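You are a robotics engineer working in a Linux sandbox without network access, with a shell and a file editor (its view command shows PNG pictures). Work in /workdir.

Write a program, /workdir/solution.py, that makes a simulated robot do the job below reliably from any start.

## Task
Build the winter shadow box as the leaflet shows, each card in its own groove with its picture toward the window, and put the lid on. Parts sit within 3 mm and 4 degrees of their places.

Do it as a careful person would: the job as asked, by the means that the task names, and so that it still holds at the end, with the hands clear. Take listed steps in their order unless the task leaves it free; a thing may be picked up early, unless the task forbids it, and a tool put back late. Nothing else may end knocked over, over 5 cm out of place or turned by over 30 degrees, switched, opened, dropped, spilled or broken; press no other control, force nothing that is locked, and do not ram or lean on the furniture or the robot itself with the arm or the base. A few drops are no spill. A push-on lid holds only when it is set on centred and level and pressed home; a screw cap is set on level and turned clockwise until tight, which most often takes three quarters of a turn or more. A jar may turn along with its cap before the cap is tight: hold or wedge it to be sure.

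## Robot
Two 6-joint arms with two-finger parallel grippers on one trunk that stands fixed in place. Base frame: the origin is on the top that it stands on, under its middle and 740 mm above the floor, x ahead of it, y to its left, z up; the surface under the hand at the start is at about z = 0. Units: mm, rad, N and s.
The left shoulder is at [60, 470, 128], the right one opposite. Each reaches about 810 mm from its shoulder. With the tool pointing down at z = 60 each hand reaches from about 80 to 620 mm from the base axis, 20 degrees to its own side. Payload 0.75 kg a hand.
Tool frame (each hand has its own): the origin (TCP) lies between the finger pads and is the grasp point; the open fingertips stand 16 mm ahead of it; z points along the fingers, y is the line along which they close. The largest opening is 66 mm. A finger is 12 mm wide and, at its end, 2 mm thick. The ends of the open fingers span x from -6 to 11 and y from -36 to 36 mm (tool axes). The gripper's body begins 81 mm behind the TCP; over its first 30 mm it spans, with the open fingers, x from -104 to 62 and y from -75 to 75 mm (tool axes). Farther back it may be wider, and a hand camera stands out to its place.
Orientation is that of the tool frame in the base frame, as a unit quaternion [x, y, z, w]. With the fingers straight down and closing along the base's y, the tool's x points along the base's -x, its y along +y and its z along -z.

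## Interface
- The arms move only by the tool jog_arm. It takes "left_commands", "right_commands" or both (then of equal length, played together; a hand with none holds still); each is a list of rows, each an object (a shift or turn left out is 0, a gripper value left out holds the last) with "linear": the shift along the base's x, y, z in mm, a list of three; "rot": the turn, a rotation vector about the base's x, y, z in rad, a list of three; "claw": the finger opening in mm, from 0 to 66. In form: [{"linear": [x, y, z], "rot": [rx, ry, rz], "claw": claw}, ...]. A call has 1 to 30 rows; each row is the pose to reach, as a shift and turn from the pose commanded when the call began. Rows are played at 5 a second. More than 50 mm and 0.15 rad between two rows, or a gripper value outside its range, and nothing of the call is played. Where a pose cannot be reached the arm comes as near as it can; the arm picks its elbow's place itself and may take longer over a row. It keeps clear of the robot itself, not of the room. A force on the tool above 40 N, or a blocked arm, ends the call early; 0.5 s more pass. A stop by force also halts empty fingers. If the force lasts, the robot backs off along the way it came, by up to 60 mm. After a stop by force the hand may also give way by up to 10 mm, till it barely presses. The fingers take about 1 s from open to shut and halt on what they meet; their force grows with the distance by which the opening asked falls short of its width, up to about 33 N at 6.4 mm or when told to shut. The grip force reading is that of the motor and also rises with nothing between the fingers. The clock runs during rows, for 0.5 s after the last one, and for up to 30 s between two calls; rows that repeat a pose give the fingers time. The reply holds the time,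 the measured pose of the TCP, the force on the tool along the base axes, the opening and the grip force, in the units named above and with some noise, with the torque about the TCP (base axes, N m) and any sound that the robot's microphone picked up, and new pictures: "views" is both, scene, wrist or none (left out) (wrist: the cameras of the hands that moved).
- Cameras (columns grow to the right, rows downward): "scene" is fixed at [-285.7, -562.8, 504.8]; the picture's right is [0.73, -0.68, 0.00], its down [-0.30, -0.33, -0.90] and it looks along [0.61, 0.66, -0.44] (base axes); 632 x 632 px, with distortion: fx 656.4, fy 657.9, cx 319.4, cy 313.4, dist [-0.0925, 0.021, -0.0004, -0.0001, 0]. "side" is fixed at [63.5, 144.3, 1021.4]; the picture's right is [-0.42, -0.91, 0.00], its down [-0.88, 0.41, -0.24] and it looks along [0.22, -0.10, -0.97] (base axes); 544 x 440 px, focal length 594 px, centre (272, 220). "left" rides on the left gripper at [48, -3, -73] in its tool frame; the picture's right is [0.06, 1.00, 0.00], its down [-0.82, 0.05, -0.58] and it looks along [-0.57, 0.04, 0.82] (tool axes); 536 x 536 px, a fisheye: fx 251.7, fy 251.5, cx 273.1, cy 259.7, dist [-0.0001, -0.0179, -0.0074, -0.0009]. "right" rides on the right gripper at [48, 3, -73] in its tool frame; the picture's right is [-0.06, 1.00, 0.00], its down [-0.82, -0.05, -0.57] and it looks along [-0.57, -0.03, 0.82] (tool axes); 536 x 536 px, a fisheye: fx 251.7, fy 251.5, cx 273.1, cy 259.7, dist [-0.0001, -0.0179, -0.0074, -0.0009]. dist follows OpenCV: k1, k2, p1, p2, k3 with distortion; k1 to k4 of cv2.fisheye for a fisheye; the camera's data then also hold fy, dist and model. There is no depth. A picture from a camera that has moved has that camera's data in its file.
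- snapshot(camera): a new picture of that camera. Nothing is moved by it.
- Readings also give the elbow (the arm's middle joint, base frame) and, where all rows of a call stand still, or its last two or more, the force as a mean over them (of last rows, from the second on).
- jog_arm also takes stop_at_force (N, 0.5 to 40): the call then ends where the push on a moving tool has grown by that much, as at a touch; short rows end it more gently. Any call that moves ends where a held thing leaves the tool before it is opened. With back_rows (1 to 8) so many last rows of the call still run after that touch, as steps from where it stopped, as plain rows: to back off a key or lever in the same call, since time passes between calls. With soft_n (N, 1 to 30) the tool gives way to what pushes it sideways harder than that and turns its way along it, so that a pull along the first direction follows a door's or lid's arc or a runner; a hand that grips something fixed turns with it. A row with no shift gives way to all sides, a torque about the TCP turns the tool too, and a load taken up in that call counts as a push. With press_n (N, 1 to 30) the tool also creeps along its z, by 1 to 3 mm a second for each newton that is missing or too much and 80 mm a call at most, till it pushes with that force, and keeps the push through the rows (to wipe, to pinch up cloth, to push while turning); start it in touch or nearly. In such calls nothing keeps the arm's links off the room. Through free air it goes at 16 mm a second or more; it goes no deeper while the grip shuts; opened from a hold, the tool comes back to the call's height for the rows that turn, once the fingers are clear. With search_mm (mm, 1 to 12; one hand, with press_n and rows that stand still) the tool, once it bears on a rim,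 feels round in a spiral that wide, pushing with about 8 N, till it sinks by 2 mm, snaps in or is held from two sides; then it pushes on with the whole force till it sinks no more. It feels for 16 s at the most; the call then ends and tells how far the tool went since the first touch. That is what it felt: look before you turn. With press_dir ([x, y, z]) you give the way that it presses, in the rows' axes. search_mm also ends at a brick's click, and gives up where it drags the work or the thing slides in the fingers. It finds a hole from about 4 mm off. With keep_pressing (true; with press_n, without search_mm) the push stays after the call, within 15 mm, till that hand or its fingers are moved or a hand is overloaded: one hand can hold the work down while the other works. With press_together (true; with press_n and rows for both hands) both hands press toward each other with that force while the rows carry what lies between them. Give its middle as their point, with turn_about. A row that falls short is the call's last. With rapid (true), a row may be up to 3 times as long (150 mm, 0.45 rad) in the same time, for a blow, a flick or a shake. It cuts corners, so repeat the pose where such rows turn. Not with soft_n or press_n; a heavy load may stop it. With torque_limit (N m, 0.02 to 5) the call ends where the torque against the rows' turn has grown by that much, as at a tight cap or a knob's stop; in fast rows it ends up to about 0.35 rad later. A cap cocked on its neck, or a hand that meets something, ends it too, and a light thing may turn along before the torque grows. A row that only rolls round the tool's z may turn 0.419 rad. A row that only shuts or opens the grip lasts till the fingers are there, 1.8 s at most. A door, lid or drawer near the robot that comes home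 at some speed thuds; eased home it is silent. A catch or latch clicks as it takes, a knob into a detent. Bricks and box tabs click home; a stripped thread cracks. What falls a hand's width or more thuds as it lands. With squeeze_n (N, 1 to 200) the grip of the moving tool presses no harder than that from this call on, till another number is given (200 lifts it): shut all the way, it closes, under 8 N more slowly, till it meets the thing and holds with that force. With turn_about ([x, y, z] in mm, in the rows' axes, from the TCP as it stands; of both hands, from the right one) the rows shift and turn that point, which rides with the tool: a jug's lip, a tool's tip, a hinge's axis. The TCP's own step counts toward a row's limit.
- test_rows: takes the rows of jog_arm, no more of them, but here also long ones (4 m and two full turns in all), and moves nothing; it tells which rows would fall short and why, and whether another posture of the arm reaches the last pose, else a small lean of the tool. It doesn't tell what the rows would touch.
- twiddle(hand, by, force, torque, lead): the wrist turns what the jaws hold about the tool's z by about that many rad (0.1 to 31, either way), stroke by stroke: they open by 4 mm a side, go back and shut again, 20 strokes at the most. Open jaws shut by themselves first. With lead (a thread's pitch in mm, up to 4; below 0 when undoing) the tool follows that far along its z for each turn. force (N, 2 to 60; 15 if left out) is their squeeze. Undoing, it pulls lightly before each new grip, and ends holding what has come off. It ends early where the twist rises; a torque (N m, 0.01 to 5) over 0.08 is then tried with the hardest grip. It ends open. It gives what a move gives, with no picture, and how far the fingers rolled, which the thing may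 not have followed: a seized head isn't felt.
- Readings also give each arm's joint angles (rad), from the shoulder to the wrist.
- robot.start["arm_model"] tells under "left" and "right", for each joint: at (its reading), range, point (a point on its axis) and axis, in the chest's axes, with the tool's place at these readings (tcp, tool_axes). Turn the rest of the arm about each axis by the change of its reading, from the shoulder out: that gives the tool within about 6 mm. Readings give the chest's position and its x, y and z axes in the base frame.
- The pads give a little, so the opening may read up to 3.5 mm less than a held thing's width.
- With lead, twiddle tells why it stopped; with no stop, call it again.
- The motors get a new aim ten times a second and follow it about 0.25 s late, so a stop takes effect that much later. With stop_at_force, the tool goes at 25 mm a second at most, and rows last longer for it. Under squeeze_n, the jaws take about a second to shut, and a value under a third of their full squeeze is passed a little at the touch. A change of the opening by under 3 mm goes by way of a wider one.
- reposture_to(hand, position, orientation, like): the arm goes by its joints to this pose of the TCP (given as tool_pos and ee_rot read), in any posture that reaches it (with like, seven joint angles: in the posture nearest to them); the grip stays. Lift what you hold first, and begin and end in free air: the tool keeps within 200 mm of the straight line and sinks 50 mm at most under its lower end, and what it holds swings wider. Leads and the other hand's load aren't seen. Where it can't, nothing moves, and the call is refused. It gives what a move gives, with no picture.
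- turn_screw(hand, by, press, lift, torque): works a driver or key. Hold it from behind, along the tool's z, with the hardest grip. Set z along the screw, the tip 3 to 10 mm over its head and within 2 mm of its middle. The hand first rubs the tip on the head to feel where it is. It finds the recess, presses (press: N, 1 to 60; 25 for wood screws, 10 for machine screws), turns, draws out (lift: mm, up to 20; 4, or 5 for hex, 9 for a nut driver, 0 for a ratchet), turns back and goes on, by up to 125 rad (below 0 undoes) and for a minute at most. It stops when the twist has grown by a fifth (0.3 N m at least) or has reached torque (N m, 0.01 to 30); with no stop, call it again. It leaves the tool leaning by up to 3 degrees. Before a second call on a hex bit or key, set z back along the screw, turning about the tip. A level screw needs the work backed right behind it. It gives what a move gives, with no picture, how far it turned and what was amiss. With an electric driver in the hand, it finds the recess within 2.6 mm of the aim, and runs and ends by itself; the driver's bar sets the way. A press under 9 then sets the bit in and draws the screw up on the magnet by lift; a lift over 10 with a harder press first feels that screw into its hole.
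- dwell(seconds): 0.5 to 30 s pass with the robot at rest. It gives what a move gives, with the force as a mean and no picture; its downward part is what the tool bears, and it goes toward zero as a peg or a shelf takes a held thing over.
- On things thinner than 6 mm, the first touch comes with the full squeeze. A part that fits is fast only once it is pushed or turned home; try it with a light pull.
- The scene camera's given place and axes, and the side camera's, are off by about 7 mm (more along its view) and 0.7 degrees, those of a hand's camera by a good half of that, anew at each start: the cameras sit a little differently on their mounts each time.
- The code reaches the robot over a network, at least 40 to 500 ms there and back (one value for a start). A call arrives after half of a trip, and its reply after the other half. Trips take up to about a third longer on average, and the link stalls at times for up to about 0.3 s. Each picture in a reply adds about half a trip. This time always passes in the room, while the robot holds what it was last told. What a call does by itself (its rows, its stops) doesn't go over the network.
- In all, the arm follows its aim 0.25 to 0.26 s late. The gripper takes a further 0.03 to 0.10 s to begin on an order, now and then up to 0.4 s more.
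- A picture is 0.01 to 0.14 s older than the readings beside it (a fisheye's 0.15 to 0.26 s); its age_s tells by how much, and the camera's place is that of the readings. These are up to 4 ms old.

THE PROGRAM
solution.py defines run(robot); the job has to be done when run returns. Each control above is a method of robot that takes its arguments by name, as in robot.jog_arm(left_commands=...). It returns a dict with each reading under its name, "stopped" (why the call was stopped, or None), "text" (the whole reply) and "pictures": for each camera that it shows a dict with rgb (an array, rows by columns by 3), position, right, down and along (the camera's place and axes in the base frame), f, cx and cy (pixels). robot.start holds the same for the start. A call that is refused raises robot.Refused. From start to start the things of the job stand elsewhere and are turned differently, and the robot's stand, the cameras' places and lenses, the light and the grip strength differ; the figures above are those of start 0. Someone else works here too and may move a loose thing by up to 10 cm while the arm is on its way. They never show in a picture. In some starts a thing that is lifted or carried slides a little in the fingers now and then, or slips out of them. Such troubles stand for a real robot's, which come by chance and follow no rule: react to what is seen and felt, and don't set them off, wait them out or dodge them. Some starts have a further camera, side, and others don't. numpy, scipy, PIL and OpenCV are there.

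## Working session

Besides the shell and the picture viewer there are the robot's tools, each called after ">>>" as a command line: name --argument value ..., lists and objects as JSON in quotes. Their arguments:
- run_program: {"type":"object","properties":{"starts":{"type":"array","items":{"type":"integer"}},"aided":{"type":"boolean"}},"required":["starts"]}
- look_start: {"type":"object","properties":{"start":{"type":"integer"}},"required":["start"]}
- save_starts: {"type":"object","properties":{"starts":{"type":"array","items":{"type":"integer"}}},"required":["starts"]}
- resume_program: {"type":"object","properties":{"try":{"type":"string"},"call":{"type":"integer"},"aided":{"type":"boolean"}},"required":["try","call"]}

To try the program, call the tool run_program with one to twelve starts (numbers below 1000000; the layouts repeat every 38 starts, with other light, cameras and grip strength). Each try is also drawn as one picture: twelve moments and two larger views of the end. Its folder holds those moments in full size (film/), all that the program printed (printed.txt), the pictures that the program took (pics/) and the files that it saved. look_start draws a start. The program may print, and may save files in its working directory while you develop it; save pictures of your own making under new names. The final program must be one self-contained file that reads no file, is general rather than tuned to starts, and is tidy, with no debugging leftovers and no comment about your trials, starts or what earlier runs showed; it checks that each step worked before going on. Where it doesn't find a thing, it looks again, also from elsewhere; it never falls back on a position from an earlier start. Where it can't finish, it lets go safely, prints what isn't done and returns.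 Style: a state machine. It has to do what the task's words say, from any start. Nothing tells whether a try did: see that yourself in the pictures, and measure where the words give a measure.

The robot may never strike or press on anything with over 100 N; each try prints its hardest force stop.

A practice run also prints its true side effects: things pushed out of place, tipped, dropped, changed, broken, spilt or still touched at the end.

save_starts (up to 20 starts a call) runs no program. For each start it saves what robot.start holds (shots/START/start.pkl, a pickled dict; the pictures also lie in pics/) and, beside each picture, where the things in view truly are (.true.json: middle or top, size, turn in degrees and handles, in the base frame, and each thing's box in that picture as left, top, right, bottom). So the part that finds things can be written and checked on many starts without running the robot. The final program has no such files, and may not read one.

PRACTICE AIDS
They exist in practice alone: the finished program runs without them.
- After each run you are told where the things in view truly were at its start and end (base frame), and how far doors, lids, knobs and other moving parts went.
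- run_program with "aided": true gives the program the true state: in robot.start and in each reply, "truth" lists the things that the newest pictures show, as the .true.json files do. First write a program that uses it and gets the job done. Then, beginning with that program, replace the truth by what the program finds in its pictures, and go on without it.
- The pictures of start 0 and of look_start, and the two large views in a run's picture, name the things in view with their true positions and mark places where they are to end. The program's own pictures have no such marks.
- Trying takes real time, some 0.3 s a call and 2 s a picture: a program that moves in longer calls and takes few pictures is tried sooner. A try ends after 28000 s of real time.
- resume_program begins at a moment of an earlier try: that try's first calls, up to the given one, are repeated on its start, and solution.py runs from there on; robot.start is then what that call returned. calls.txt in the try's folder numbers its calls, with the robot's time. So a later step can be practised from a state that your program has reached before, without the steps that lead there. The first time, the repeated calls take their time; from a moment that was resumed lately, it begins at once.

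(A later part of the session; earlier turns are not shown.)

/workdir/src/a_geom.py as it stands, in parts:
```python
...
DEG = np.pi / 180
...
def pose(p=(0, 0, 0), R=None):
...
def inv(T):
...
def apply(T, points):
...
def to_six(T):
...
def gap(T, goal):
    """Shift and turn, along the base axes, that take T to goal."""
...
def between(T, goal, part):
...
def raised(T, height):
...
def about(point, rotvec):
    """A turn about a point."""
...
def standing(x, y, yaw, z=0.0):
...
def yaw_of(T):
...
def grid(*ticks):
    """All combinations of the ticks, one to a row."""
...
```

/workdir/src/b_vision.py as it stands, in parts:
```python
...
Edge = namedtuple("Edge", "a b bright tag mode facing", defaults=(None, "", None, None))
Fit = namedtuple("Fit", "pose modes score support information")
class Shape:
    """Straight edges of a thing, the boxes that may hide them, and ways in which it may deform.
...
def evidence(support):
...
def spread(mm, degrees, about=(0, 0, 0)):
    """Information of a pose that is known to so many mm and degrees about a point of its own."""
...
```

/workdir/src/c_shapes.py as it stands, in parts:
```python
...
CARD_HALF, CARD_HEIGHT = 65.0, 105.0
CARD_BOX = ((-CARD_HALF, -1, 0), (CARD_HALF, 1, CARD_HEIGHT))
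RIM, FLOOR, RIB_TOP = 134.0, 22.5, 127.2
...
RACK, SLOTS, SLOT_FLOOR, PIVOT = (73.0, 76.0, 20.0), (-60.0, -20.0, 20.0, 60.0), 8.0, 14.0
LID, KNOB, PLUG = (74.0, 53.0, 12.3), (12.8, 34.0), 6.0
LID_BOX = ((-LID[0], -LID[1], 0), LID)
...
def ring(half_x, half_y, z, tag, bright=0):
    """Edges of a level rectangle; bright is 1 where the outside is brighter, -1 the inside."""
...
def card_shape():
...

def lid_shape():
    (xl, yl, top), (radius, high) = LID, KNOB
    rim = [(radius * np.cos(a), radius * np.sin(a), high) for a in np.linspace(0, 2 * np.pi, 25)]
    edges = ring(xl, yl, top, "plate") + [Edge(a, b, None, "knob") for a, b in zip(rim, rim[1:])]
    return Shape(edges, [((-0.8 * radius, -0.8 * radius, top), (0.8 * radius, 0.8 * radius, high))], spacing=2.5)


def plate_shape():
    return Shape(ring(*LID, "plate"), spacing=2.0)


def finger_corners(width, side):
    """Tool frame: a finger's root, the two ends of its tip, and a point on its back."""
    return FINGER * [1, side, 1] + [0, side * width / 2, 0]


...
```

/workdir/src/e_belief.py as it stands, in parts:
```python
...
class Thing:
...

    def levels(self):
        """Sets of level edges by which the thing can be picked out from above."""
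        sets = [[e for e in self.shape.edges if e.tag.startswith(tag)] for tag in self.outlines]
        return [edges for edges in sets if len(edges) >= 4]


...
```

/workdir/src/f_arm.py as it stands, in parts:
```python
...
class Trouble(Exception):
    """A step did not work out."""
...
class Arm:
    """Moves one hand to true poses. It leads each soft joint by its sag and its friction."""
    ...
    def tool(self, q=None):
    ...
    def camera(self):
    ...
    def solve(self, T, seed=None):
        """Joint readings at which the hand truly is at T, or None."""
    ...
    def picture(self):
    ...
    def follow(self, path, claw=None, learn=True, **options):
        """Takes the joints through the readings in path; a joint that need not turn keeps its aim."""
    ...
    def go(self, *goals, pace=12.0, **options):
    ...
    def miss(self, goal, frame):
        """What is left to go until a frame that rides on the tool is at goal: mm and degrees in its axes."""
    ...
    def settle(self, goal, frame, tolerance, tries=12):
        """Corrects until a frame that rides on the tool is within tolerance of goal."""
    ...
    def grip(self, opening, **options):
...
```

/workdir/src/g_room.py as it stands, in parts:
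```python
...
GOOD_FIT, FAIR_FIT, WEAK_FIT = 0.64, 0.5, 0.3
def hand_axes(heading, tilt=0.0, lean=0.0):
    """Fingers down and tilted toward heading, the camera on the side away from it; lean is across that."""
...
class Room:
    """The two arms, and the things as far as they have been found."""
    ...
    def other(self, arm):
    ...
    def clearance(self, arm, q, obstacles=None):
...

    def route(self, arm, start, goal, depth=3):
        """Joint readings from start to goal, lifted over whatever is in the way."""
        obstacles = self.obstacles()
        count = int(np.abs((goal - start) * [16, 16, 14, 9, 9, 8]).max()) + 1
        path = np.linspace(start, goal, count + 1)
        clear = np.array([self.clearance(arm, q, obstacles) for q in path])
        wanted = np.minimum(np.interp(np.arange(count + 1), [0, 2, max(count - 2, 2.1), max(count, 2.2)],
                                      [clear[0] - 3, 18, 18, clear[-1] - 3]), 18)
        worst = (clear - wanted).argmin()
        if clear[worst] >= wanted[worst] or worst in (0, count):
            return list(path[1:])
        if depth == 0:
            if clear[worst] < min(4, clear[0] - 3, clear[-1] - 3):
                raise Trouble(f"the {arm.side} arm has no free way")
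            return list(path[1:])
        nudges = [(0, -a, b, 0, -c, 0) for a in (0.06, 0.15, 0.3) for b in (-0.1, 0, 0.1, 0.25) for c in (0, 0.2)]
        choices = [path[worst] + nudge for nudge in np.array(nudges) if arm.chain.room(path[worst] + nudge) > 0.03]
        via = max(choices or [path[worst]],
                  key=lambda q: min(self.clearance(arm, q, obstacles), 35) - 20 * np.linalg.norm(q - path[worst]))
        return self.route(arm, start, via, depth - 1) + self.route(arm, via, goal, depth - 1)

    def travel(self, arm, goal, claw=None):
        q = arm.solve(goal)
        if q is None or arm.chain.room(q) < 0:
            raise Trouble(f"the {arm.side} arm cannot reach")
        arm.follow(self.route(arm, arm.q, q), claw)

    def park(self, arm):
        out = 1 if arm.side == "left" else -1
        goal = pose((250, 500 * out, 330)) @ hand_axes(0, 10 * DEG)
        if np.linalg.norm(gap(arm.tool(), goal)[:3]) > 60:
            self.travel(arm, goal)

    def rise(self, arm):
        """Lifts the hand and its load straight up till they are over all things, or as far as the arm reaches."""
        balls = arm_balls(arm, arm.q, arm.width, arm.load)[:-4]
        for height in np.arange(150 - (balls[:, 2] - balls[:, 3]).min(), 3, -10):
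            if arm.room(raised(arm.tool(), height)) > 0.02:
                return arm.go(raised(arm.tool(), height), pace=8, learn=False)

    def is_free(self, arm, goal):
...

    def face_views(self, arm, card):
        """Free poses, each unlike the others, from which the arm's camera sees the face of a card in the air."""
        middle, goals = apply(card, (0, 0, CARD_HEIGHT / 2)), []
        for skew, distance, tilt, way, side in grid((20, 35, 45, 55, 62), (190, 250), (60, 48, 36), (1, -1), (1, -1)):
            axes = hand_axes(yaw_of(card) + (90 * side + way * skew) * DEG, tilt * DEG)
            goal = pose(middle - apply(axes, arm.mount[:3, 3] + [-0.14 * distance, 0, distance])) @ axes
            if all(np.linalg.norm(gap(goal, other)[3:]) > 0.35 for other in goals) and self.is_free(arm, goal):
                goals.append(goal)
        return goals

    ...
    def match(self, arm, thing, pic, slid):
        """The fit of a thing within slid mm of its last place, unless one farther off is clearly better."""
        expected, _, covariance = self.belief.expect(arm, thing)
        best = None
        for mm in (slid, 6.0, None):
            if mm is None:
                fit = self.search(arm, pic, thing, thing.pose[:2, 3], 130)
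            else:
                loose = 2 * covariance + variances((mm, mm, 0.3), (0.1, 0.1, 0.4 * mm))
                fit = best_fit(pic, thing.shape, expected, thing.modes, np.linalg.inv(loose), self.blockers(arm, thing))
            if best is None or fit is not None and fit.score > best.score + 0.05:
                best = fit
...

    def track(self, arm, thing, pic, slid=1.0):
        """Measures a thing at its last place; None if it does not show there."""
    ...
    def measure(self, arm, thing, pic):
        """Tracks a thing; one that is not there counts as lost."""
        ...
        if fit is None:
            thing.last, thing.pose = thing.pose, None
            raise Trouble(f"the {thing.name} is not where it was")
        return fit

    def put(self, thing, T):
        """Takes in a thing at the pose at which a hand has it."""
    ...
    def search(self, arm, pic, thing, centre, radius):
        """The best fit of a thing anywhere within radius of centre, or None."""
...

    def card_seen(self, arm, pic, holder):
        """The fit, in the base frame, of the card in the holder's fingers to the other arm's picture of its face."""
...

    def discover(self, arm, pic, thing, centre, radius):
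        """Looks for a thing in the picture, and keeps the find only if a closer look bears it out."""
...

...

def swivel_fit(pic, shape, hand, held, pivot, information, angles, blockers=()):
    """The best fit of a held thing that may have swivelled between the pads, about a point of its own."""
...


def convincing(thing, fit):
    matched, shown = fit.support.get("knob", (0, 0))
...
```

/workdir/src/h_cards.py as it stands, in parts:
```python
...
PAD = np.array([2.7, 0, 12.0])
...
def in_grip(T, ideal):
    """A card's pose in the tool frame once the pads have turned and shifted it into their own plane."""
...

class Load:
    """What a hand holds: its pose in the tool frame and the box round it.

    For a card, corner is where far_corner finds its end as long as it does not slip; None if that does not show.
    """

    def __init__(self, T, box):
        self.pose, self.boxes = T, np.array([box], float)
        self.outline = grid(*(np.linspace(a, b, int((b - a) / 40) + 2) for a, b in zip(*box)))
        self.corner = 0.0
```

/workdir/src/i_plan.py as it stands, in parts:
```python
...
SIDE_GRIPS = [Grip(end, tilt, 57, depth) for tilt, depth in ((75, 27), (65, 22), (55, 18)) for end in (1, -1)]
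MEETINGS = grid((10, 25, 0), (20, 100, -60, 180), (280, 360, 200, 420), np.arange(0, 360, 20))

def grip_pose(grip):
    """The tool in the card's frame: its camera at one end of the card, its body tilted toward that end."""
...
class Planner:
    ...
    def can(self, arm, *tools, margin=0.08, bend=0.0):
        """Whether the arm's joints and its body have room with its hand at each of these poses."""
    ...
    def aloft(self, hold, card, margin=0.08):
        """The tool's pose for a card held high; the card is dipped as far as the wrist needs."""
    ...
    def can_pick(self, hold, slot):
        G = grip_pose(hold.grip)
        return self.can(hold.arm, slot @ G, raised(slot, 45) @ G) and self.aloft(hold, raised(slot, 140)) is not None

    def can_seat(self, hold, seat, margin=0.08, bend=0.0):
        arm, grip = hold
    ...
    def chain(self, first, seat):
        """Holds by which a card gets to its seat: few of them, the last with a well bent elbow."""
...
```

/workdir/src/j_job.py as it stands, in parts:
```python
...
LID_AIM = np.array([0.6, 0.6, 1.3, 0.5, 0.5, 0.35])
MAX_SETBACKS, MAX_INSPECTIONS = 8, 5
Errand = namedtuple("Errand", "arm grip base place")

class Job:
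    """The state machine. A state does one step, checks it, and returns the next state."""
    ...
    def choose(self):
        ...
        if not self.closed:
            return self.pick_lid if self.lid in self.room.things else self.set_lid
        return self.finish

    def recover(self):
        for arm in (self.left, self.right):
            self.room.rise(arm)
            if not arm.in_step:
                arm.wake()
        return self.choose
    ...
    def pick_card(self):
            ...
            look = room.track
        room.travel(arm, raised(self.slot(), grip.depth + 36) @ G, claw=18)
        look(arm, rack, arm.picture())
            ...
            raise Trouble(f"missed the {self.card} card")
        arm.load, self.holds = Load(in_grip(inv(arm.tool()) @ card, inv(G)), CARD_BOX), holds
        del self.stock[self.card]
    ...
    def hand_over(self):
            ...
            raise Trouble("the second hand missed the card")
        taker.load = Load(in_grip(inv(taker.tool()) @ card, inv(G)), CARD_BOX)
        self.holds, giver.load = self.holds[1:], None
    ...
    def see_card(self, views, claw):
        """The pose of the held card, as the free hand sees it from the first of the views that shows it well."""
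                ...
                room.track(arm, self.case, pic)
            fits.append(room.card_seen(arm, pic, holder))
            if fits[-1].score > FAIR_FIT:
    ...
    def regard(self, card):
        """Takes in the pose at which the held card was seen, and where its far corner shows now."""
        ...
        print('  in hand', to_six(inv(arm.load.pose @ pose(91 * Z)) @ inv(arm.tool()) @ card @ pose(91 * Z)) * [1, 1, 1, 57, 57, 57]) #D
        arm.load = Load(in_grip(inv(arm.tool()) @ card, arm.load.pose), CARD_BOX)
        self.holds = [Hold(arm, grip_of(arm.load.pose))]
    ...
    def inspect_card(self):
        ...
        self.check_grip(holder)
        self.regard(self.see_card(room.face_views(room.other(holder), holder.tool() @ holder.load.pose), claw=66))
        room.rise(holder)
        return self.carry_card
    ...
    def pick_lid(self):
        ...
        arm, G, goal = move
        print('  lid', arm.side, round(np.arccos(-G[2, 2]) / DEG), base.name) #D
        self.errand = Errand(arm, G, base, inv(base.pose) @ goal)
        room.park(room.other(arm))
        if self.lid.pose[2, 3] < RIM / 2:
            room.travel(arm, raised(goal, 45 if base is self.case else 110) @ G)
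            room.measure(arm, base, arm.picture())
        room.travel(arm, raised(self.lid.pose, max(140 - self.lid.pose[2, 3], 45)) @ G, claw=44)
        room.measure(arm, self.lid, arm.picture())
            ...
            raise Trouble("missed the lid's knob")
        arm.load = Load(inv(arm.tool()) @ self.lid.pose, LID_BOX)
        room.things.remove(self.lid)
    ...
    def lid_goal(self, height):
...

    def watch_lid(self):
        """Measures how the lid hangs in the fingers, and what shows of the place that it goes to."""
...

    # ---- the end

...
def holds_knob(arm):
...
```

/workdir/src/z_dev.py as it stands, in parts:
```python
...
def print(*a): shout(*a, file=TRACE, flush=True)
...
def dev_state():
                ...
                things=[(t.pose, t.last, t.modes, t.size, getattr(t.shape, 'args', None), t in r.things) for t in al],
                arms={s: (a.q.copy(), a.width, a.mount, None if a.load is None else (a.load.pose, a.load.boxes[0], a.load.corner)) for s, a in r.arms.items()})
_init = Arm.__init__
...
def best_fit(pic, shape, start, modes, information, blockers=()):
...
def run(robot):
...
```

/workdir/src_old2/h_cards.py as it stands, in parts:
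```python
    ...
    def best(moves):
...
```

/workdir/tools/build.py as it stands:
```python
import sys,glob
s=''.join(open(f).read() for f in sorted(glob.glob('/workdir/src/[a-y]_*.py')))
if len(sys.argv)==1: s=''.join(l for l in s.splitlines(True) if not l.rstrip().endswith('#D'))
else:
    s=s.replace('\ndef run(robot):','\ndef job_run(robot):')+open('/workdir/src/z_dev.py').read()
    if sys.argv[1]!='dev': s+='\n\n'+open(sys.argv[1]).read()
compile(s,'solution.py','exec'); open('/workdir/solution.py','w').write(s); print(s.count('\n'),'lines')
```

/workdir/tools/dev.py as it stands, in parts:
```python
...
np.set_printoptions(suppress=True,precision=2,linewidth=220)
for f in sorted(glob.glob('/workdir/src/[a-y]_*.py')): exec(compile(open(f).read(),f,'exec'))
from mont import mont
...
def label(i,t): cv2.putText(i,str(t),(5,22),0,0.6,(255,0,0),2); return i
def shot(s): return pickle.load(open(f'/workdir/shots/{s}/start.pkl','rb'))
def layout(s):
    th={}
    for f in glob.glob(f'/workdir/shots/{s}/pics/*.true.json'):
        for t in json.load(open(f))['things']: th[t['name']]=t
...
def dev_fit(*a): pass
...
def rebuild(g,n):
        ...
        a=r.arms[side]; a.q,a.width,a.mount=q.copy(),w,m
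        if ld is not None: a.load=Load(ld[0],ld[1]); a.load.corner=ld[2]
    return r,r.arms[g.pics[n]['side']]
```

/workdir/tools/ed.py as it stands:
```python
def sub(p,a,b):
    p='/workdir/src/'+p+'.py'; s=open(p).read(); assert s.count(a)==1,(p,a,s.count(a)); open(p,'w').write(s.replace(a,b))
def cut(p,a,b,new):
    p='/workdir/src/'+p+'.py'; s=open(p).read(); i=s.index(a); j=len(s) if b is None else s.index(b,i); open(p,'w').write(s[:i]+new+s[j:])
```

View /workdir/v/a.png

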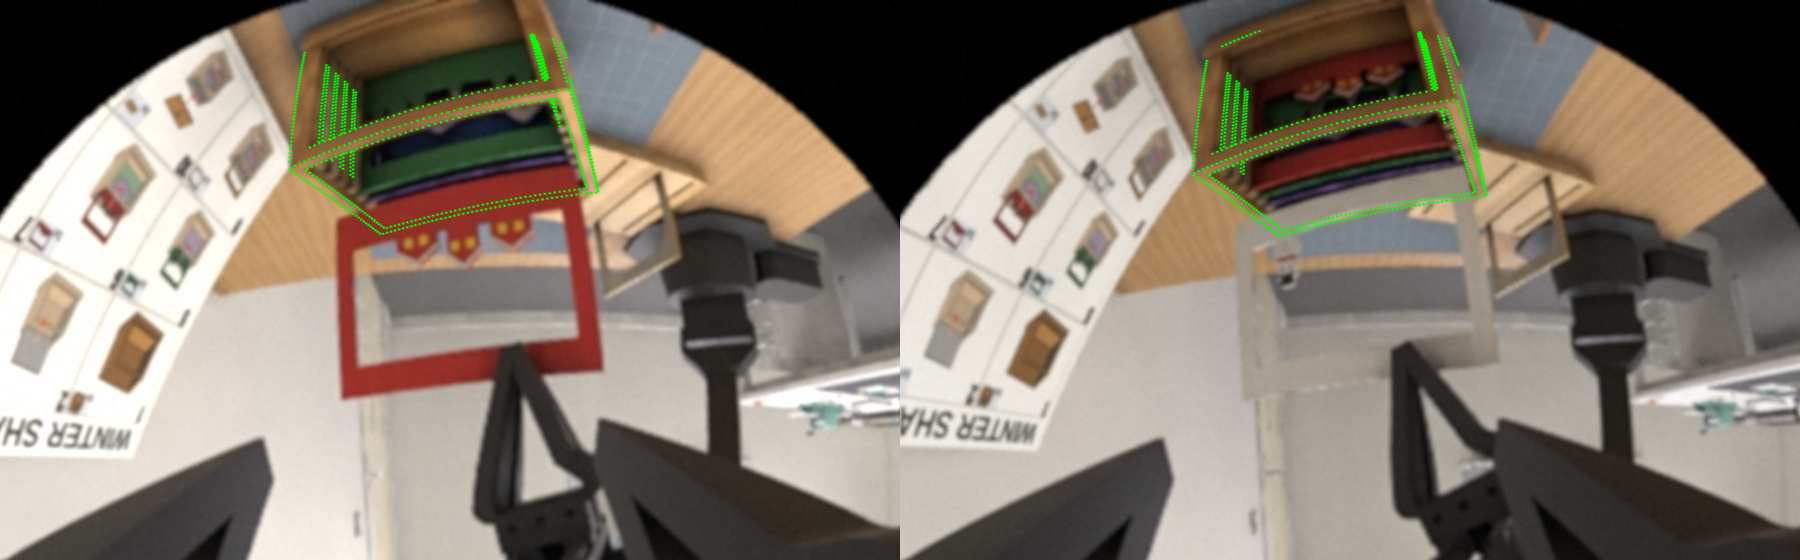

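```bash
cd /workdir && cp -r src src_old3 && cat > /tmp/e.py <<'E'
import sys; sys.path.insert(0,'/workdir/tools')
from ed import *
# shapes
cut('c_shapes','def lid_shape():','def finger_corners','''def lid_shape():
    (xl, yl, top), (radius, high) = LID, KNOB
    rim = [(radius * np.cos(a), radius * np.sin(a), high) for a in np.linspace(0, 2 * np.pi, 25)]
    edges = ring(xl, yl, top, "plate") + ring(xl, yl, PLUG, "under") + [Edge(a, b, None, "knob") for a, b in zip(rim, rim[1:])]
    boxes = [((-xl, -yl, PLUG), LID), ((-0.8 * radius, -0.8 * radius, top), (0.8 * radius, 0.8 * radius, high))]
    return Shape(edges, boxes, spacing=2.5)


''')
# loads
cut('h_cards','class Load:',None,'''class Load:
    """What a hand holds: its pose in the tool frame, its shape, the box round it, and its play in mm and degrees.

    For a card, corner is where far_corner finds its end as long as it does not slip; None if that does not show.
    """

    KINDS = {"card": (card_shape(), CARD_BOX, ((4, 1.5, 4), (0.7, 3.5, 0.6))), "lid": (lid_shape(), LID_BOX, (3, 2.5))}

    def __init__(self, kind, T):
        self.shape, box, self.play = self.KINDS[kind]
        self.pose, self.boxes = T, np.array([box], float)
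        self.outline = grid(*(np.linspace(a, b, int((b - a) / 40) + 2) for a, b in zip(*box)))
        self.corner = 0.0
''')
cut('g_room','    def card_seen(self','    def discover(self','''    def load_seen(self, arm, pic, holder):
        """The fit, in the base frame, of what the other hand holds; it may have swivelled between the pads."""
        load, hand = holder.load, inv(arm.camera()) @ holder.tool()
        information, blockers = spread(*load.play, about=apply(inv(load.pose), PAD)), self.blockers(arm, load)
        starts = [hand @ about(PAD, angle * DEG * Y) @ load.pose for angle in (0, 7, -7, 14, -14, 21, -21, 28)]
        fit = max((best_fit(pic, load.shape, start, np.zeros(0), information, blockers) for start in starts),
                  key=lambda fit: fit.score)
        print('  load fit', round(fit.score, 2)); dev_fit('load', fit, load.shape) #D
        return fit._replace(pose=arm.camera() @ fit.pose)

''')
cut('g_room','def swivel_fit(','def convincing','')
sub('g_room','''    def face_views(self, arm, card):
        """Free poses, each unlike the others, from which the arm's camera sees the face of a card in the air."""
        middle, goals = apply(card, (0, 0, CARD_HEIGHT / 2)), []
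        for skew, distance, tilt, way, side in grid((20, 35, 45, 55, 62), (190, 250), (60, 48, 36), (1, -1), (1, -1)):
            axes = hand_axes(yaw_of(card) + (90 * side + way * skew) * DEG, tilt * DEG)
            goal = pose(middle - apply''','''    def face_views(self, arm, T, skews, tilts):
        """Free poses, each unlike the others, from which the arm's camera looks at T from before or behind."""
        goals = []
        for skew, distance, tilt, way, side in grid(skews, (190, 250), tilts, (1, -1), (1, -1)):
            axes = hand_axes(yaw_of(T) + (90 * side + way * skew) * DEG, tilt * DEG)
            goal = pose(T[:3, 3] - apply''')
cut('g_room','    def route(self','    def park(self','''    def route(self, arm, start, goal, depth=3):
        """Joint readings from start to goal, lifted over whatever is in the way; None if that does not do."""
        obstacles = self.obstacles()
        count = int(np.abs((goal - start) * [16, 16, 14, 9, 9, 8]).max()) + 1
        path = np.linspace(start, goal, count + 1)
        clear = np.array([self.clearance(arm, q, obstacles) for q in path])
        wanted = np.minimum(np.interp(np.arange(count + 1), [0, 2, max(count - 2, 2.1), max(count, 2.2)],
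                                      [clear[0] - 3, 18, 18, clear[-1] - 3]), 18)
        worst = (clear - wanted).argmin()
        if clear[worst] >= wanted[worst] or worst in (0, count):
            return list(path[1:])
        if depth == 0:
            return list(path[1:]) if clear[worst] >= min(4, clear[0] - 3, clear[-1] - 3) else None
        nudges = [(0, -a, b, 0, -c, 0) for a in (0.06, 0.15, 0.3) for b in (-0.1, 0, 0.1, 0.25) for c in (0, 0.2)]
        choices = [path[worst] + nudge for nudge in np.array(nudges) if arm.chain.room(path[worst] + nudge) > 0.03]
        via = max(choices or [path[worst]],
                  key=lambda q: min(self.clearance(arm, q, obstacles), 35) - 20 * np.linalg.norm(q - path[worst]))
        return self.route_via(arm, start, via, goal, depth - 1) if self.clearance(arm, via, obstacles) > 4 else None

    def route_via(self, arm, start, via, goal, depth):
        there = self.route(arm, start, via, depth)
        onward = there and self.route(arm, via, goal, depth)
        return onward and there + onward

    def detour(self, arm, start, goal):
        """A route by way of a roomy place some way from its start or its goal, or None."""
        steps = grid((-1, 0, 1), (-1, 0, 1), (0, 1)) * np.array([120, 240])[:, None, None]
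        vias = (arm.solve(pose(step) @ arm.tool(q), q) for q in (start, goal) for step in steps.reshape(-1, 3))
        vias = [q for q in vias if q is not None and arm.chain.room(q) > 0.03 and self.clearance(arm, q) > 25]
        vias.sort(key=lambda q: np.linalg.norm(q - start) + np.linalg.norm(q - goal))
        return next(filter(None, (self.route_via(arm, start, via, goal, 2) for via in vias)), None)

    def travel(self, arm, goal, claw=None):
        q = arm.solve(goal)
        if q is None or arm.chain.room(q) < 0:
            raise Trouble(f"the {arm.side} arm cannot reach")
        path = self.route(arm, arm.q, q) or self.detour(arm, arm.q, q)
        if path is None:
            raise Trouble(f"the {arm.side} arm has no free way")
        arm.follow(path, claw)

''')
sub('g_room','''            thing.last, thing.pose = thing.pose, None
            raise Trouble(f"the {thing.name} is not where it was")
        return fit
''','''            raise thing.lost()
        return fit
''')
sub('e_belief','''    def levels(self):''','''    def lost(self):
        """Marks the thing as one to be found again."""
        self.last, self.pose = self.pose, None
        return Trouble(f"the {self.name} is not where it was")

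    def levels(self):''')
sub('g_room','''                fit = self.search(arm, pic, thing, thing.pose[:2, 3], 130)
''','''                fit = self.search(arm, pic, thing, thing.pose[:2, 3], 130)
''')
sub('g_room','''            if best is None or fit is not None and fit.score > best.score + 0.05:''',
'''            if best is None or fit is not None and fit.score > best.score + 0.05 and evidence(fit.support) > evidence(best.support):''')
# job
sub('j_job','Load(in_grip(inv(arm.tool()) @ card, inv(G)), CARD_BOX)','Load("card", in_grip(inv(arm.tool()) @ card, inv(G)))')
sub('j_job','Load(in_grip(inv(taker.tool()) @ card, inv(G)), CARD_BOX)','Load("card", in_grip(inv(taker.tool()) @ card, inv(G)))')
sub('j_job','Load(in_grip(inv(arm.tool()) @ card, arm.load.pose), CARD_BOX)','Load("card", in_grip(inv(arm.tool()) @ card, arm.load.pose))')
sub('j_job','room.card_seen(arm, pic, holder)','room.load_seen(arm, pic, holder)')
sub('j_job','''        self.regard(self.see_card(room.face_views(room.other(holder), holder.tool() @ holder.load.pose), claw=66))
''','''        middle = holder.tool() @ holder.load.pose @ pose(CARD_HEIGHT / 2 * Z)
        self.regard(self.see_card(room.face_views(room.other(holder), middle, (20, 35, 45, 55, 62), (60, 48, 36)), claw=66))
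''')
sub('j_job','Errand = namedtuple("Errand", "arm grip base place")','Errand = namedtuple("Errand", "arm base place")')
sub('j_job','''        self.errand = Errand(arm, G, base, inv(base.pose) @ goal)
        room.park(room.other(arm))
        if self.lid.pose[2, 3] < RIM / 2:
            room.travel(arm, raised(goal, 45 if base is self.case else 110) @ G)
            room.measure(arm, base, arm.picture())
''','''        self.errand = Errand(arm, base, inv(base.pose) @ goal)
        room.park(room.other(arm))
''')
sub('j_job','Load(inv(arm.tool()) @ self.lid.pose, LID_BOX)','Load("lid", inv(arm.tool()) @ self.lid.pose)')
sub('j_job','''        room.rise(arm)
        return self.set_lid
''','''        room.rise(arm)
        return self.carry_lid
''')
sub('j_job','else self.set_lid','else self.carry_lid')
cut('j_job','    def watch_lid(self):','    # ---- the end','''    def watch_lid(self, pic):
        """Measures, in the free hand's picture, how the lid hangs in the fingers; tells whether it showed."""
        room, arm = self.room, self.errand.arm
        if not holds_knob(arm):
            self.lid.pose, arm.load = arm.tool() @ arm.load.pose, None
            room.things.append(self.lid)
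            raise self.lid.lost()
        fit = room.load_seen(room.other(arm), pic, arm)
        print('  lid in hand', to_six(inv(arm.tool() @ arm.load.pose) @ fit.pose) * [1, 1, 1, 57, 57, 57]) #D
        if fit.score > FAIR_FIT:
            arm.load.pose = inv(arm.tool()) @ fit.pose
        return fit.score > FAIR_FIT

    def carry_lid(self):
        """Holds the lid over its place, and takes the free hand to where it sees both from the side."""
        room, (arm, base, _) = self.room, self.errand
        watcher = room.other(arm)
        room.park(watcher)
        room.travel(arm, self.lid_goal(55) @ inv(arm.load.pose))
        for goal in room.face_views(watcher, self.lid_goal(0), (40, 25, 55, 10, 70, 85), (50, 60, 40))[:4]:
            room.travel(watcher, goal, claw=66)
            pic = watcher.picture()
            if self.watch_lid(pic) and room.track(watcher, base, pic) and self.watch_lid(pic):
                return self.set_lid
        raise base.lost()

    def set_lid(self):
        """Centres and levels the lid just over its place, lowers it till it bears, and lets go."""
        room, arm = self.room, self.errand.arm
        arm.go(self.lid_goal(16) @ inv(arm.load.pose), pace=8)
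        for _ in range(4):
            self.watch_lid(room.other(arm).picture())
            print('  aim', arm.miss(self.lid_goal(9), arm.load.pose)) #D
            if (np.abs(arm.miss(self.lid_goal(9), arm.load.pose)) < 1.5 * LID_AIM).all():
                break
            arm.settle(self.lid_goal(9), arm.load.pose, LID_AIM)
        for height in (3, -1):
            arm.go(self.lid_goal(height) @ inv(arm.load.pose), pace=3, learn=False)
            print('  down', height, arm.miss(self.lid_goal(0), arm.load.pose), arm.force) #D
            if arm.miss(self.lid_goal(height), arm.load.pose)[2] < -2:
                break
        arm.grip(44)
        arm.load = None
        room.things.append(self.lid)
        room.put(self.lid, self.lid_goal(0))
        arm.go(raised(arm.tool(), 35), pace=8)
        return self.press_lid if self.errand.base is self.case else self.choose

    def check_lid(self):
        """The lid is in its seat when none of its corners stands proud."""
        watcher = self.room.other(self.errand.arm)
        self.room.put(self.lid, self.lid_goal(1))
        self.room.measure(watcher, self.lid, watcher.picture())
        corners = apply(inv(self.lid_goal(0)) @ self.lid.pose, grid((-1, 1), (-1, 1), [0]) * LID)
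        print('  lid on case', to_six(inv(self.lid_goal(0)) @ self.lid.pose) * [1, 1, 1, 57, 57, 57], corners[:, 2]) #D
        if corners[:, 2].max() > 3:
            raise Trouble("the lid is not home")

    def press_lid(self):
        """Presses the seated lid home by its knob, with the shut fingertips."""
        arm = self.errand.arm
        self.check_lid()
        above = arm.tool()
        arm.grip(0)
        arm.go(raised(above, -16), raised(above, -28), pace=4, learn=False)
        print('  pressed', gap(above, arm.tool())[:3], arm.force) #D
        arm.go(raised(above, -10), above, pace=6, learn=False)
        arm.grip(44)
        self.check_lid()
        self.closed = True
        return self.choose

''')
sub('z_dev',"(a.load.pose, a.load.boxes[0], a.load.corner)","(a.load.pose, 'card' if a.load.boxes[0, 1, 1] < 2 else 'lid', a.load.corner)")
E
python3 /tmp/e.py && sed -i "s/a.load=Load(ld\[0\],ld\[1\])/a.load=Load(ld[1] if isinstance(ld[1],str) else 'card' if ld[1][1][1]<2 else 'lid',ld[0])/" tools/dev.py && python3 tools/build.py dev && cat tools/p1.py | head -40; ls shots | wc -l
```

```text
2024 lines
from dev import *
class Rb: pass
BD=[]
def mkroom(s):
    rb=Rb(); rb.start=shot(s); room=Room(rb); th=layout(s)
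    room.case.pose=tpose(th['shadow box case']); room.lid.pose=tpose(th['shadow box lid'])
    for r,(a,b) in zip(room.racks,(('mountain','foil'),('snowman','forest'))):
        A,B=tpose(th[a+' card']),tpose(th[b+' card']); r.pose=between(A,B,.5)
    return room,th
if __name__=='__main__':
  for s in map(int,sys.argv[1:]) if sys.argv[1:] else range(38):
    room,th=mkroom(s); out=[]; t=time.time()
    for k,n in enumerate(CARDS):
        P=Planner(room); slot=raised(tpose(th[n+' card']),8); seat=room.case.pose@pose((0,GROOVES[k],FLOOR))
        try:
            ch=P.chain([h for h in P.holds(TOP_GRIPS+SIDE_GRIPS) if P.can_pick(h,slot)],seat)
            h=ch[-1]; bd=h.arm.chain.bend(h.arm.solve(dipped(raised(seat,108),h.grip.end,4)@grip_pose(h.grip))); BD.append(bd); o='>'.join('%s%d'%(h.arm.side[0],h.grip.tilt) for h in ch)
            
        except Trouble: o='NONE'
        if '>' in o or bd<0.8 or o=='NONE': out.append(o+':%.1f'%bd)
    for r in room.racks: r.size=(*RACK[:2],20)
    P=Planner(room); W=raised(room.case.pose,127); seats=[W,W@turn(np.pi*Z)]; arms=list(room.arms.values())
    m=P.lid_move(room.lid.pose,seats,arms); lid='%s%d'%(m[0].side[0],np.arccos(-m[1][2,2])/DEG+.5) if m else 'relay'
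    if not m:
        for r in room.racks:
            for a in range(4):
                top=raised(r.pose,20)@turn(a*np.pi/2*Z)
                m1=P.lid_move(room.lid.pose,[top],arms); m2=P.lid_move(top,seats,arms)
                if m1 and m2: lid='relay %s%d %s%d'%(m1[0].side[0],np.arccos(-m1[1][2,2])/DEG+.5,m2[0].side[0],np.arccos(-m2[1][2,2])/DEG+.5)
    print(s,' '.join(out),'| lid',lid,'%.0fs'%(time.time()-t),flush=True)
38
```

```bash
cd /workdir/tools && cat > dry.py <<'E'
"""kinematic dry run of the whole job: dry.py seed starts..."""
import sys,glob,pickle,json,time
src=''.join(l for f in sorted(glob.glob('/workdir/src/[a-y]_*.py')) for l in open(f) if not l.rstrip().endswith('#D'))
exec(compile(src,'sol','exec'))
np.set_printoptions(suppress=True,precision=2,linewidth=220)
def layout(s):
    th={}
    for f in glob.glob(f'/workdir/shots/{s}/pics/*.true.json'):
        for t in json.load(open(f))['things']: th[t['name']]=t
    return th
def tpose(t): return standing(*t['centre'][:2],t['yaw']*DEG)
class Rb: pass
NOTE=[]
def play(self,aims,claw=None,**o):
    if claw is not None: self.width=max(claw,1.3)
Arm.play=play
def follow(self,path,claw=None,learn=True,**o):
    self.q=np.array(path[-1])
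    if claw is not None: self.width=claw
Arm.follow=follow
Arm.wake=lambda s: None
Arm.picture=lambda s: None
Room.calibrate_hand=lambda s,a: None
Room.track=lambda s,a,t,p,slid=1: Fit(None,t.modes,0.8,{},None)
Room.load_seen=lambda s,a,p,h: Fit(h.tool()@h.load.pose,None,0.8,{},None)
def far_corner(*a): return np.array([-1,1])
def holds_knob(a): return True
_d=Room.detour
def detour(s,*a): r=_d(s,*a); NOTE.append('detour' if r else 'NOWAY'); return r
Room.detour=detour
_f=Room.face_views
def fv(s,arm,T,sk,ti):
    r=_f(s,arm,T,sk,ti); NOTE.append(('L' if sk[0]==40 else 'c')+str(len(r))) if sk[0]==40 or len(r)<2 else 0; return r
Room.face_views=fv
_w=Job.watch
def watch(s,px): return _w(s,px) and s.inspections>0
Job.watch=watch
_p=Job.carry_lid
def cl(s): NOTE.append('lid:%s%d>%s'%(s.errand.arm.side[0],np.arccos(-s.errand.arm.load.pose[2,2])/DEG+.5,s.errand.base.name)); return _p(s)
Job.carry_lid=cl
_h=Job.hand_over
def ho(s): NOTE.append('HO'); return _h(s)
Job.hand_over=ho
say=print
def print(*a): NOTE.append(str(a[0])) if 'built' not in a[0] else 0
seed=int(sys.argv[1])
for s in map(int,sys.argv[2:]) if sys.argv[2:] else range(38):
    rb=Rb(); rb.start=pickle.load(open(f'/workdir/shots/{s}/start.pkl','rb')); job=Job(rb); room=job.room; th=layout(s); t0=time.time(); NOTE.clear()
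    rng=np.random.default_rng(seed*100+s)
    for side in room.arms: room.belief.errors[side,'joints']=rng.normal(size=6)*np.array([0.02,0.015,0.02,0.035,0.035,0.035])*(seed>0); room.arms[side].in_step=True
    room.put(room.case,tpose(th['shadow box case'])); room.put(room.lid,tpose(th['shadow box lid'])); job.stock={}
    for r,names in zip(room.racks,(('mountain','arch','village','foil'),('snowman','sky','tree','forest'))):
        room.put(r,between(tpose(th[names[0]+' card']),tpose(th[names[3]+' card']),.5))
        for n in names: job.stock[n]=(r,int(np.argmin(abs(np.array(SLOTS)-apply(inv(r.pose),th[n+' card']['centre'])[1]))))
    job.faced=True
    job.run()
    import itertools
    say(s,' '.join(k+('x%d'%n if (n:=len(list(g)))>1 else '') for k,g in itertools.groupby(NOTE))[:230],'%.0fs'%(time.time()-t0),flush=True)
E
export OMP_NUM_THREADS=1; (python3 dry.py 1 $(seq 0 18) > /tmp/d1.txt 2>&1 &) ; timeout 550 python3 dry.py 1 $(seq 19 37) > /tmp/d2.txt 2>&1; sleep 20; cat /tmp/d1.txt /tmp/d2.txt
```

```text
0 HO detourx2 HO detourx2 HOx2 detourx2 lid:r30>case L6 8s
1 HO lid:r30>case L6 3s
2 lid:r30>case L5 4s
/workdir/tools/dry.py:39: RuntimeWarning: invalid value encountered in arccos
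  def cl(s): NOTE.append('lid:%s%d>%s'%(s.errand.arm.side[0],np.arccos(-s.errand.arm.load.pose[2,2])/DEG+.5,s.errand.base.name)); return _p(s)
Traceback (most recent call last):
  File "/workdir/tools/dry.py", line 56, in <module>
    job.run()
    ~~~~~~~^^
  File "sol", line 1429, in run
  File "/workdir/tools/dry.py", line 39, in cl
    def cl(s): NOTE.append('lid:%s%d>%s'%(s.errand.arm.side[0],np.arccos(-s.errand.arm.load.pose[2,2])/DEG+.5,s.errand.base.name)); return _p(s)
                           ~~~~~~~~~~~~~^~~~~~~~~~~~~~~~~~~~~~~~~~~~~~~~~~~~~~~~~~~~~~~~~~~~~~~~~~~~~~~~~~~~~~~~~~~~~~~~~~~~~~~~~
ValueError: cannot convert float NaN to integer
19 lid:r30>case L5 3s
20 lid:r30>case L6 3s
21 lid:r30>case L6 3s
22 HO lid:r30>case L6 3s
/workdir/tools/dry.py:39: RuntimeWarning: invalid value encountered in arccos
  def cl(s): NOTE.append('lid:%s%d>%s'%(s.errand.arm.side[0],np.arccos(-s.errand.arm.load.pose[2,2])/DEG+.5,s.errand.base.name)); return _p(s)
Traceback (most recent call last):
  File "/workdir/tools/dry.py", line 56, in <module>
    job.run()
    ~~~~~~~^^
  File "sol", line 1429, in run
  File "/workdir/tools/dry.py", line 39, in cl
    def cl(s): NOTE.append('lid:%s%d>%s'%(s.errand.arm.side[0],np.arccos(-s.errand.arm.load.pose[2,2])/DEG+.5,s.errand.base.name)); return _p(s)
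                           ~~~~~~~~~~~~~^~~~~~~~~~~~~~~~~~~~~~~~~~~~~~~~~~~~~~~~~~~~~~~~~~~~~~~~~~~~~~~~~~~~~~~~~~~~~~~~~~~~~~~~~
ValueError: cannot convert float NaN to integer
```

```bash
cd /workdir/tools && sed -i 's/np.arccos(-s.errand.arm.load.pose\[2,2\])/np.arccos(min(1,-s.errand.arm.load.pose[2,2]))/' dry.py && sed -i 's/np.arccos(-G\[2, 2\])/np.arccos(min(1, -G[2, 2]))/' ../src/j_job.py; export OMP_NUM_THREADS=1; python3 dry.py 1 > /tmp/d1.txt 2>&1 & timeout 550 python3 dry.py 2 > /tmp/d2.txt 2>&1; wait; cat /tmp/d1.txt; echo; grep -v "^[0-9]* \(HO\(x.\)\? \)*lid:r30>case L[4-9]" /tmp/d2.txt
```

```text
0 HO detourx2 HO detourx2 HOx2 detourx2 lid:r30>case L6 8s
1 HO lid:r30>case L6 3s
2 lid:r30>case L5 4s
3 c1x2 lid:r0>rack L1 lid:l15>case L4 4s
4 detourx2 lid:r30>case L5 4s
5 lid:r30>case L6 3s
6 lid:l30>case L3 3s
7 lid:r15>rack L6 lid:l0>case L4 4s
8 HO detour HO detour HO lid:r30>case L5 8s
9 lid:r30>case L6 3s
10 lid:r30>case L7 3s
11 lid:r30>case L6 3s
12 lid:r0>rack L1 lid:l0>case L4 4s
13 lid:r30>case L5 4s
14 HO detour HO detour HO detour HO detour lid:r0>rack L1 lid:l15>case L4 10s
15 lid:r30>case L6 3s
16 lid:l30>case L2 3s
17 lid:l30>case L3 3s
18 HOx4 lid:r0>rack L1 lid:l15>case L4 6s
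19 lid:r30>case L5 3s
20 lid:r30>case L6 3s
21 lid:r30>case L6 3s
22 HO lid:r30>case L6 3s
23 lid:r0>rack L1 lid:l0>case L4 4s
24 lid:r30>case L7 3s
25 HO lid:r15>rack L3 lid:l30>case L5 4s
26 lid:r15>rack L1 lid:l0>case L3 4s
27 lid:r30>case L4 3s
28 lid:r0>rack L2 lid:l0>case L3 4s
29 lid:r0>rack L1 lid:l15>case L4 4s
30 lid:r30>case L4 4s
31 lid:l30>case L5 3s
32 HO detour HO lid:r0>rack L1 lid:l30>case L5 6s
33 setback: the left arm cannot reachx9 Not done: the tree card, the arch card, the lid 4s
34 lid:r30>case L6 3s
35 lid:l30>case L4 3s
36 HOx3 lid:r30>case L5 4s
37 detourx6 lid:r30>case L6 7s

0 detourx2 HO detourx2 HOx2 detourx2 lid:r30>case L6 8s
3 c1x2 lid:r0>rack L2 lid:l15>case L4 4s
4 detourx2 lid:r30>case L5 4s
6 lid:l30>case L3 3s
7 lid:r15>rack L6 lid:l0>case L4 4s
8 HO detour HO detour HO detour HO detour lid:r30>case L5 11s
9 setback: the left arm cannot reachx9 Not done: the snowman card, the tree card, the arch card, the lid 3s
12 lid:r0>rack L1 lid:l0>case L4 4s
14 HO detour HO detour HO detour HO detour lid:r0>rack L1 lid:l15>case L4 10s
16 lid:l30>case L3 3s
17 lid:l30>case L3 3s
18 HOx4 lid:r0>rack L1 lid:l15>case L4 6s
23 lid:r0>rack L1 lid:l0>case L4 5s
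25 HO lid:r15>rack L3 lid:l30>case L5 4s
26 lid:r15>rack L1 lid:l0>case L3 4s
28 lid:r0>rack L2 lid:l0>case L3 4s
29 lid:r0>rack L1 lid:l15>case L4 5s
31 lid:l30>case L5 3s
32 HOx3 lid:r0>rack L1 lid:l30>case L4 7s
35 lid:l30>case L4 3s
37 detourx6 lid:r30>case L8 7s
```

```bash
cd /workdir/tools && cat > /tmp/e.py <<'E'
import sys; sys.path.insert(0,'/workdir/tools')
from ed import *
sub('j_job','''        room.park(room.other(arm))
        room.travel(arm, raised(self.lid.pose, max(140''','''        room.park(room.other(arm))
        if base is not self.case:
            room.travel(arm, raised(goal, 110) @ G)
            room.measure(arm, base, arm.picture())
        room.travel(arm, raised(self.lid.pose, max(140''')
cut('j_job','    def carry_lid(self):','        for height in (3, -1):','''    def carry_lid(self):
        """Holds the lid over its place; at the case, the free hand goes to where it sees both from the side."""
        room, (arm, base, _) = self.room, self.errand
        watcher = room.other(arm)
        room.park(watcher)
        room.travel(arm, self.lid_goal(55) @ inv(arm.load.pose))
        if base is not self.case:
            arm.go(self.lid_goal(9) @ inv(arm.load.pose), pace=6)
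            return self.set_lid
        for goal in room.face_views(watcher, self.lid_goal(0), (40, 25, 55, 10, 70, 85), (50, 60, 40))[:4]:
            room.travel(watcher, goal, claw=66)
            pic = watcher.picture()
            if room.track(watcher, base, pic) and self.watch_lid(pic):
                return self.aim_lid
        raise base.lost()

    def aim_lid(self):
        """Centres and levels the lid just over the rim."""
        arm = self.errand.arm
        arm.go(self.lid_goal(16) @ inv(arm.load.pose), pace=8)
        for _ in range(4):
            self.watch_lid(self.room.other(arm).picture())
            print('  aim', arm.miss(self.lid_goal(9), arm.load.pose)) #D
            if (np.abs(arm.miss(self.lid_goal(9), arm.load.pose)) < 1.5 * LID_AIM).all():
                break
            arm.settle(self.lid_goal(9), arm.load.pose, LID_AIM)
        return self.set_lid

    def set_lid(self):
        """Lowers the lid till it bears, and lets go."""
        room, arm = self.room, self.errand.arm
''')
cut('j_job','    def watch_lid(self, pic):','        fit = room.load_seen','''    def check_knob(self):
        arm = self.errand.arm
        if not holds_knob(arm):
            self.lid.pose, arm.load = arm.tool() @ arm.load.pose, None
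            self.room.things.append(self.lid)
            raise self.lid.lost()

    def watch_lid(self, pic):
        """Measures, in the free hand's picture, how the lid hangs in the fingers; tells whether it showed."""
        room, arm = self.room, self.errand.arm
        self.check_knob()
''')
sub('j_job','''        room.travel(arm, self.lid_goal(55) @ inv(arm.load.pose))
''','''        room.travel(arm, self.lid_goal(55) @ inv(arm.load.pose))
        self.check_knob()
''')
E
python3 /tmp/e.py; cat >> dry.py <<'E'
E
sed -i 's/^seed=int/import os,traceback\nif os.environ.get("TB"):\n    _i=Trouble.__init__\n    def ti(s,*a): _i(s,*a); say([(f.name,f.lineno) for f in traceback.extract_stack()[2:-1]],job.placed,[(h.arm.side,h.grip) for h in job.holds])\n    Trouble.__init__=ti\nseed=int/' dry.py; TB=1 python3 dry.py 1 33 | head -2; TB=1 python3 dry.py 2 9 | head -2
```

```text
[('pick_card', 1558), ('travel', 994)] 6 []
[('pick_card', 1558), ('travel', 994)] 6 []
[('pick_card', 1558), ('travel', 994)] 5 []
[('pick_card', 1558), ('travel', 994)] 5 []
```

```bash
cd /workdir/tools && cat > /tmp/e.py <<'E'
import sys; sys.path.insert(0,'/workdir/tools')
from ed import *
sub('i_plan','''        G = grip_pose(hold.grip)
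        return self.can(hold.arm, slot @ G, raised(slot, 45) @ G) and self.aloft(hold, raised(slot, 140)) is not None
''','''        G = grip_pose(hold.grip)
        return (self.can(hold.arm, slot @ G, raised(slot, hold.grip.depth + HOVER) @ G)
                and self.aloft(hold, raised(slot, 140)) is not None)
''')
sub('i_plan','MEETINGS =','HOVER = 36\nMEETINGS =')
sub('j_job','grip.depth + 36','grip.depth + HOVER')
E
python3 /tmp/e.py; python3 dry.py 1 33; python3 dry.py 2 9; export OMP_NUM_THREADS=1; (for s in 3 4; do python3 dry.py $s; done > /tmp/d1.txt 2>&1) & timeout 550 sh -c 'for s in 5 6; do python3 dry.py $s; done' > /tmp/d2.txt 2>&1; wait; cat /tmp/d1.txt /tmp/d2.txt | grep "setback\|NOWAY\|L[01]\|c0\|Error"
```

```text
33 lid:r30>case L4 4s
9 lid:r30>case L6 3s
```

```bash
cd /workdir && python3 - <<'E'
import re,glob,numpy as np
for f in sorted(glob.glob('runs/019_start*/trace.txt')):
    st=None; out=[]; last=None; prev=''
    for l in open(f):
        if l.startswith('=='): st=l.split()[1:]
        m=re.search(r'pic(\d+) (\w) case .* at \[(.*?)\] (\S+)',l)
        if m and st[0] not in('find','find_window','link_arms') and st[1]!='8':
            p=np.r_[np.array(m[3].split(),float)[:2],float(m[4])]
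            if last is not None and (np.abs(p-last)>[1.5,1.5,0.9]).any(): out.append((st[0][:8]+st[1],m[1],(p-last).round(1).tolist()))
            last=p
    print(f[5:16],out)
E
grep -B14 -A3 -m1 "== back_out" runs/019_start12/trace.txt | cut -c1-140;  grep -B14 -A1 -m1 "== back_out" runs/019_start3/trace.txt | cut -c1-140
```

```text
019_start1/ []
019_start12 []
019_start14 []
019_start15 []
019_start3/ [('check_ca7', '115', [-0.2, -1.1, 1.0])]
019_start4/ []
019_start5/ [('check_ca0', '27', [-1.7, 1.8, 0.0]), ('touch_wa2', '43', [1.6, -1.4, -0.1]), ('check_ca2', '46', [-2.1, 1.2, 0.1]), ('touch_wa4', '62', [2.4, -1.7, 0.0]), ('check_ca4', '65', [-1.7, 1.2, 0.0]), ('touch_wa7', '91', [2.8, -1.9, 0.1])]
019_start7/ [('touch_wa0', '24', [-0.3, 1.7, -0.1]), ('aim_card0', '25', [-3.0, -0.3, -2.6]), ('inspect_5', '71', [3.1, 0.9, 0.5]), ('approach5', '73', [-2.6, -0.3, -0.2])]
  pic64 l case 0.77 miss [-0.16 -0.39 -0.08 -0.08 -0.04 -0.04] sur 1 at [308.3 145.4  -0.9] 10.7 
  corner [-6  2] 0.0
== touch_wall 5
  pic65 l case 0.76 miss [-0.08  0.1   0.16 -0.02  0.02 -0.05] sur 0 at [308.2 145.5  -0.9] 10.7 
  corner [-2  3] 0.0
  beyond 0.1 [-65.27   1.51 107.38]
== aim_card 5
  aim [ 0.19 -1.77  0.7  -0.17 -0.08 -0.23]
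  pic66 l case 0.76 miss [ 0.2  -0.11 -0.07  0.01 -0.04 -0.02] sur 0 at [308.3 145.5  -0.9] 10.6 
  corner [-3  3] 0.0
  aim [ 0.23 -0.03 -0.09 -0.28 -0.1   0.09]
== enter_card 5
  lowered 92 [-0.34  0.45 -0.3   0.11  0.02  0.06] [ 0.4 -1.7  5.6]
  corner [-26 -15] 0.0
== back_out 5
== inspect_card 5
  pic68 r case 0.78 miss [ 0.   -0.39  0.41 -0.15 -0.06  0.08] sur 1 at [308.2 145.1  -0.8] 10.7 
  card fit 0.69
  corner [-1  1] 0.0
  pic55 l case 0.80 miss [ 0.31 -0.03  0.18  0.06 -0.05 -0.01] sur 1 at [399.4 148.    0. ] 22.4 
  corner [-1  1] 0.0
== touch_wall 4
  pic56 l case 0.83 miss [-0.05  0.09  0.16  0.08 -0.08 -0.01] sur 0 at [399.4 148.1   0. ] 22.4 
  corner [-1  2] 0.0
  beyond -0.5 [-64.76   3.06 108.86]
== aim_card 4
  aim [-0.37 -3.48 -1.14 -0.26  0.28 -0.37]
  pic57 l case 0.80 miss [ 0.34 -0.38  0.03 -0.   -0.08 -0.07] sur 2 at [399.6 148.    0. ] 22.3 
  corner [-2  1] 0.0
  aim [-0.46 -0.05 -0.7  -0.07  0.17 -0.15]
== enter_card 4
  lowered 92 [ -4.96   3.81 -12.19   1.39   1.19   0.38] [ 4.7 -7.6 22.9]
== back_out 4
== inspect_card 4
```

```bash
cd /workdir && python3 tools/build.py dev
```

```text
2042 lines
```

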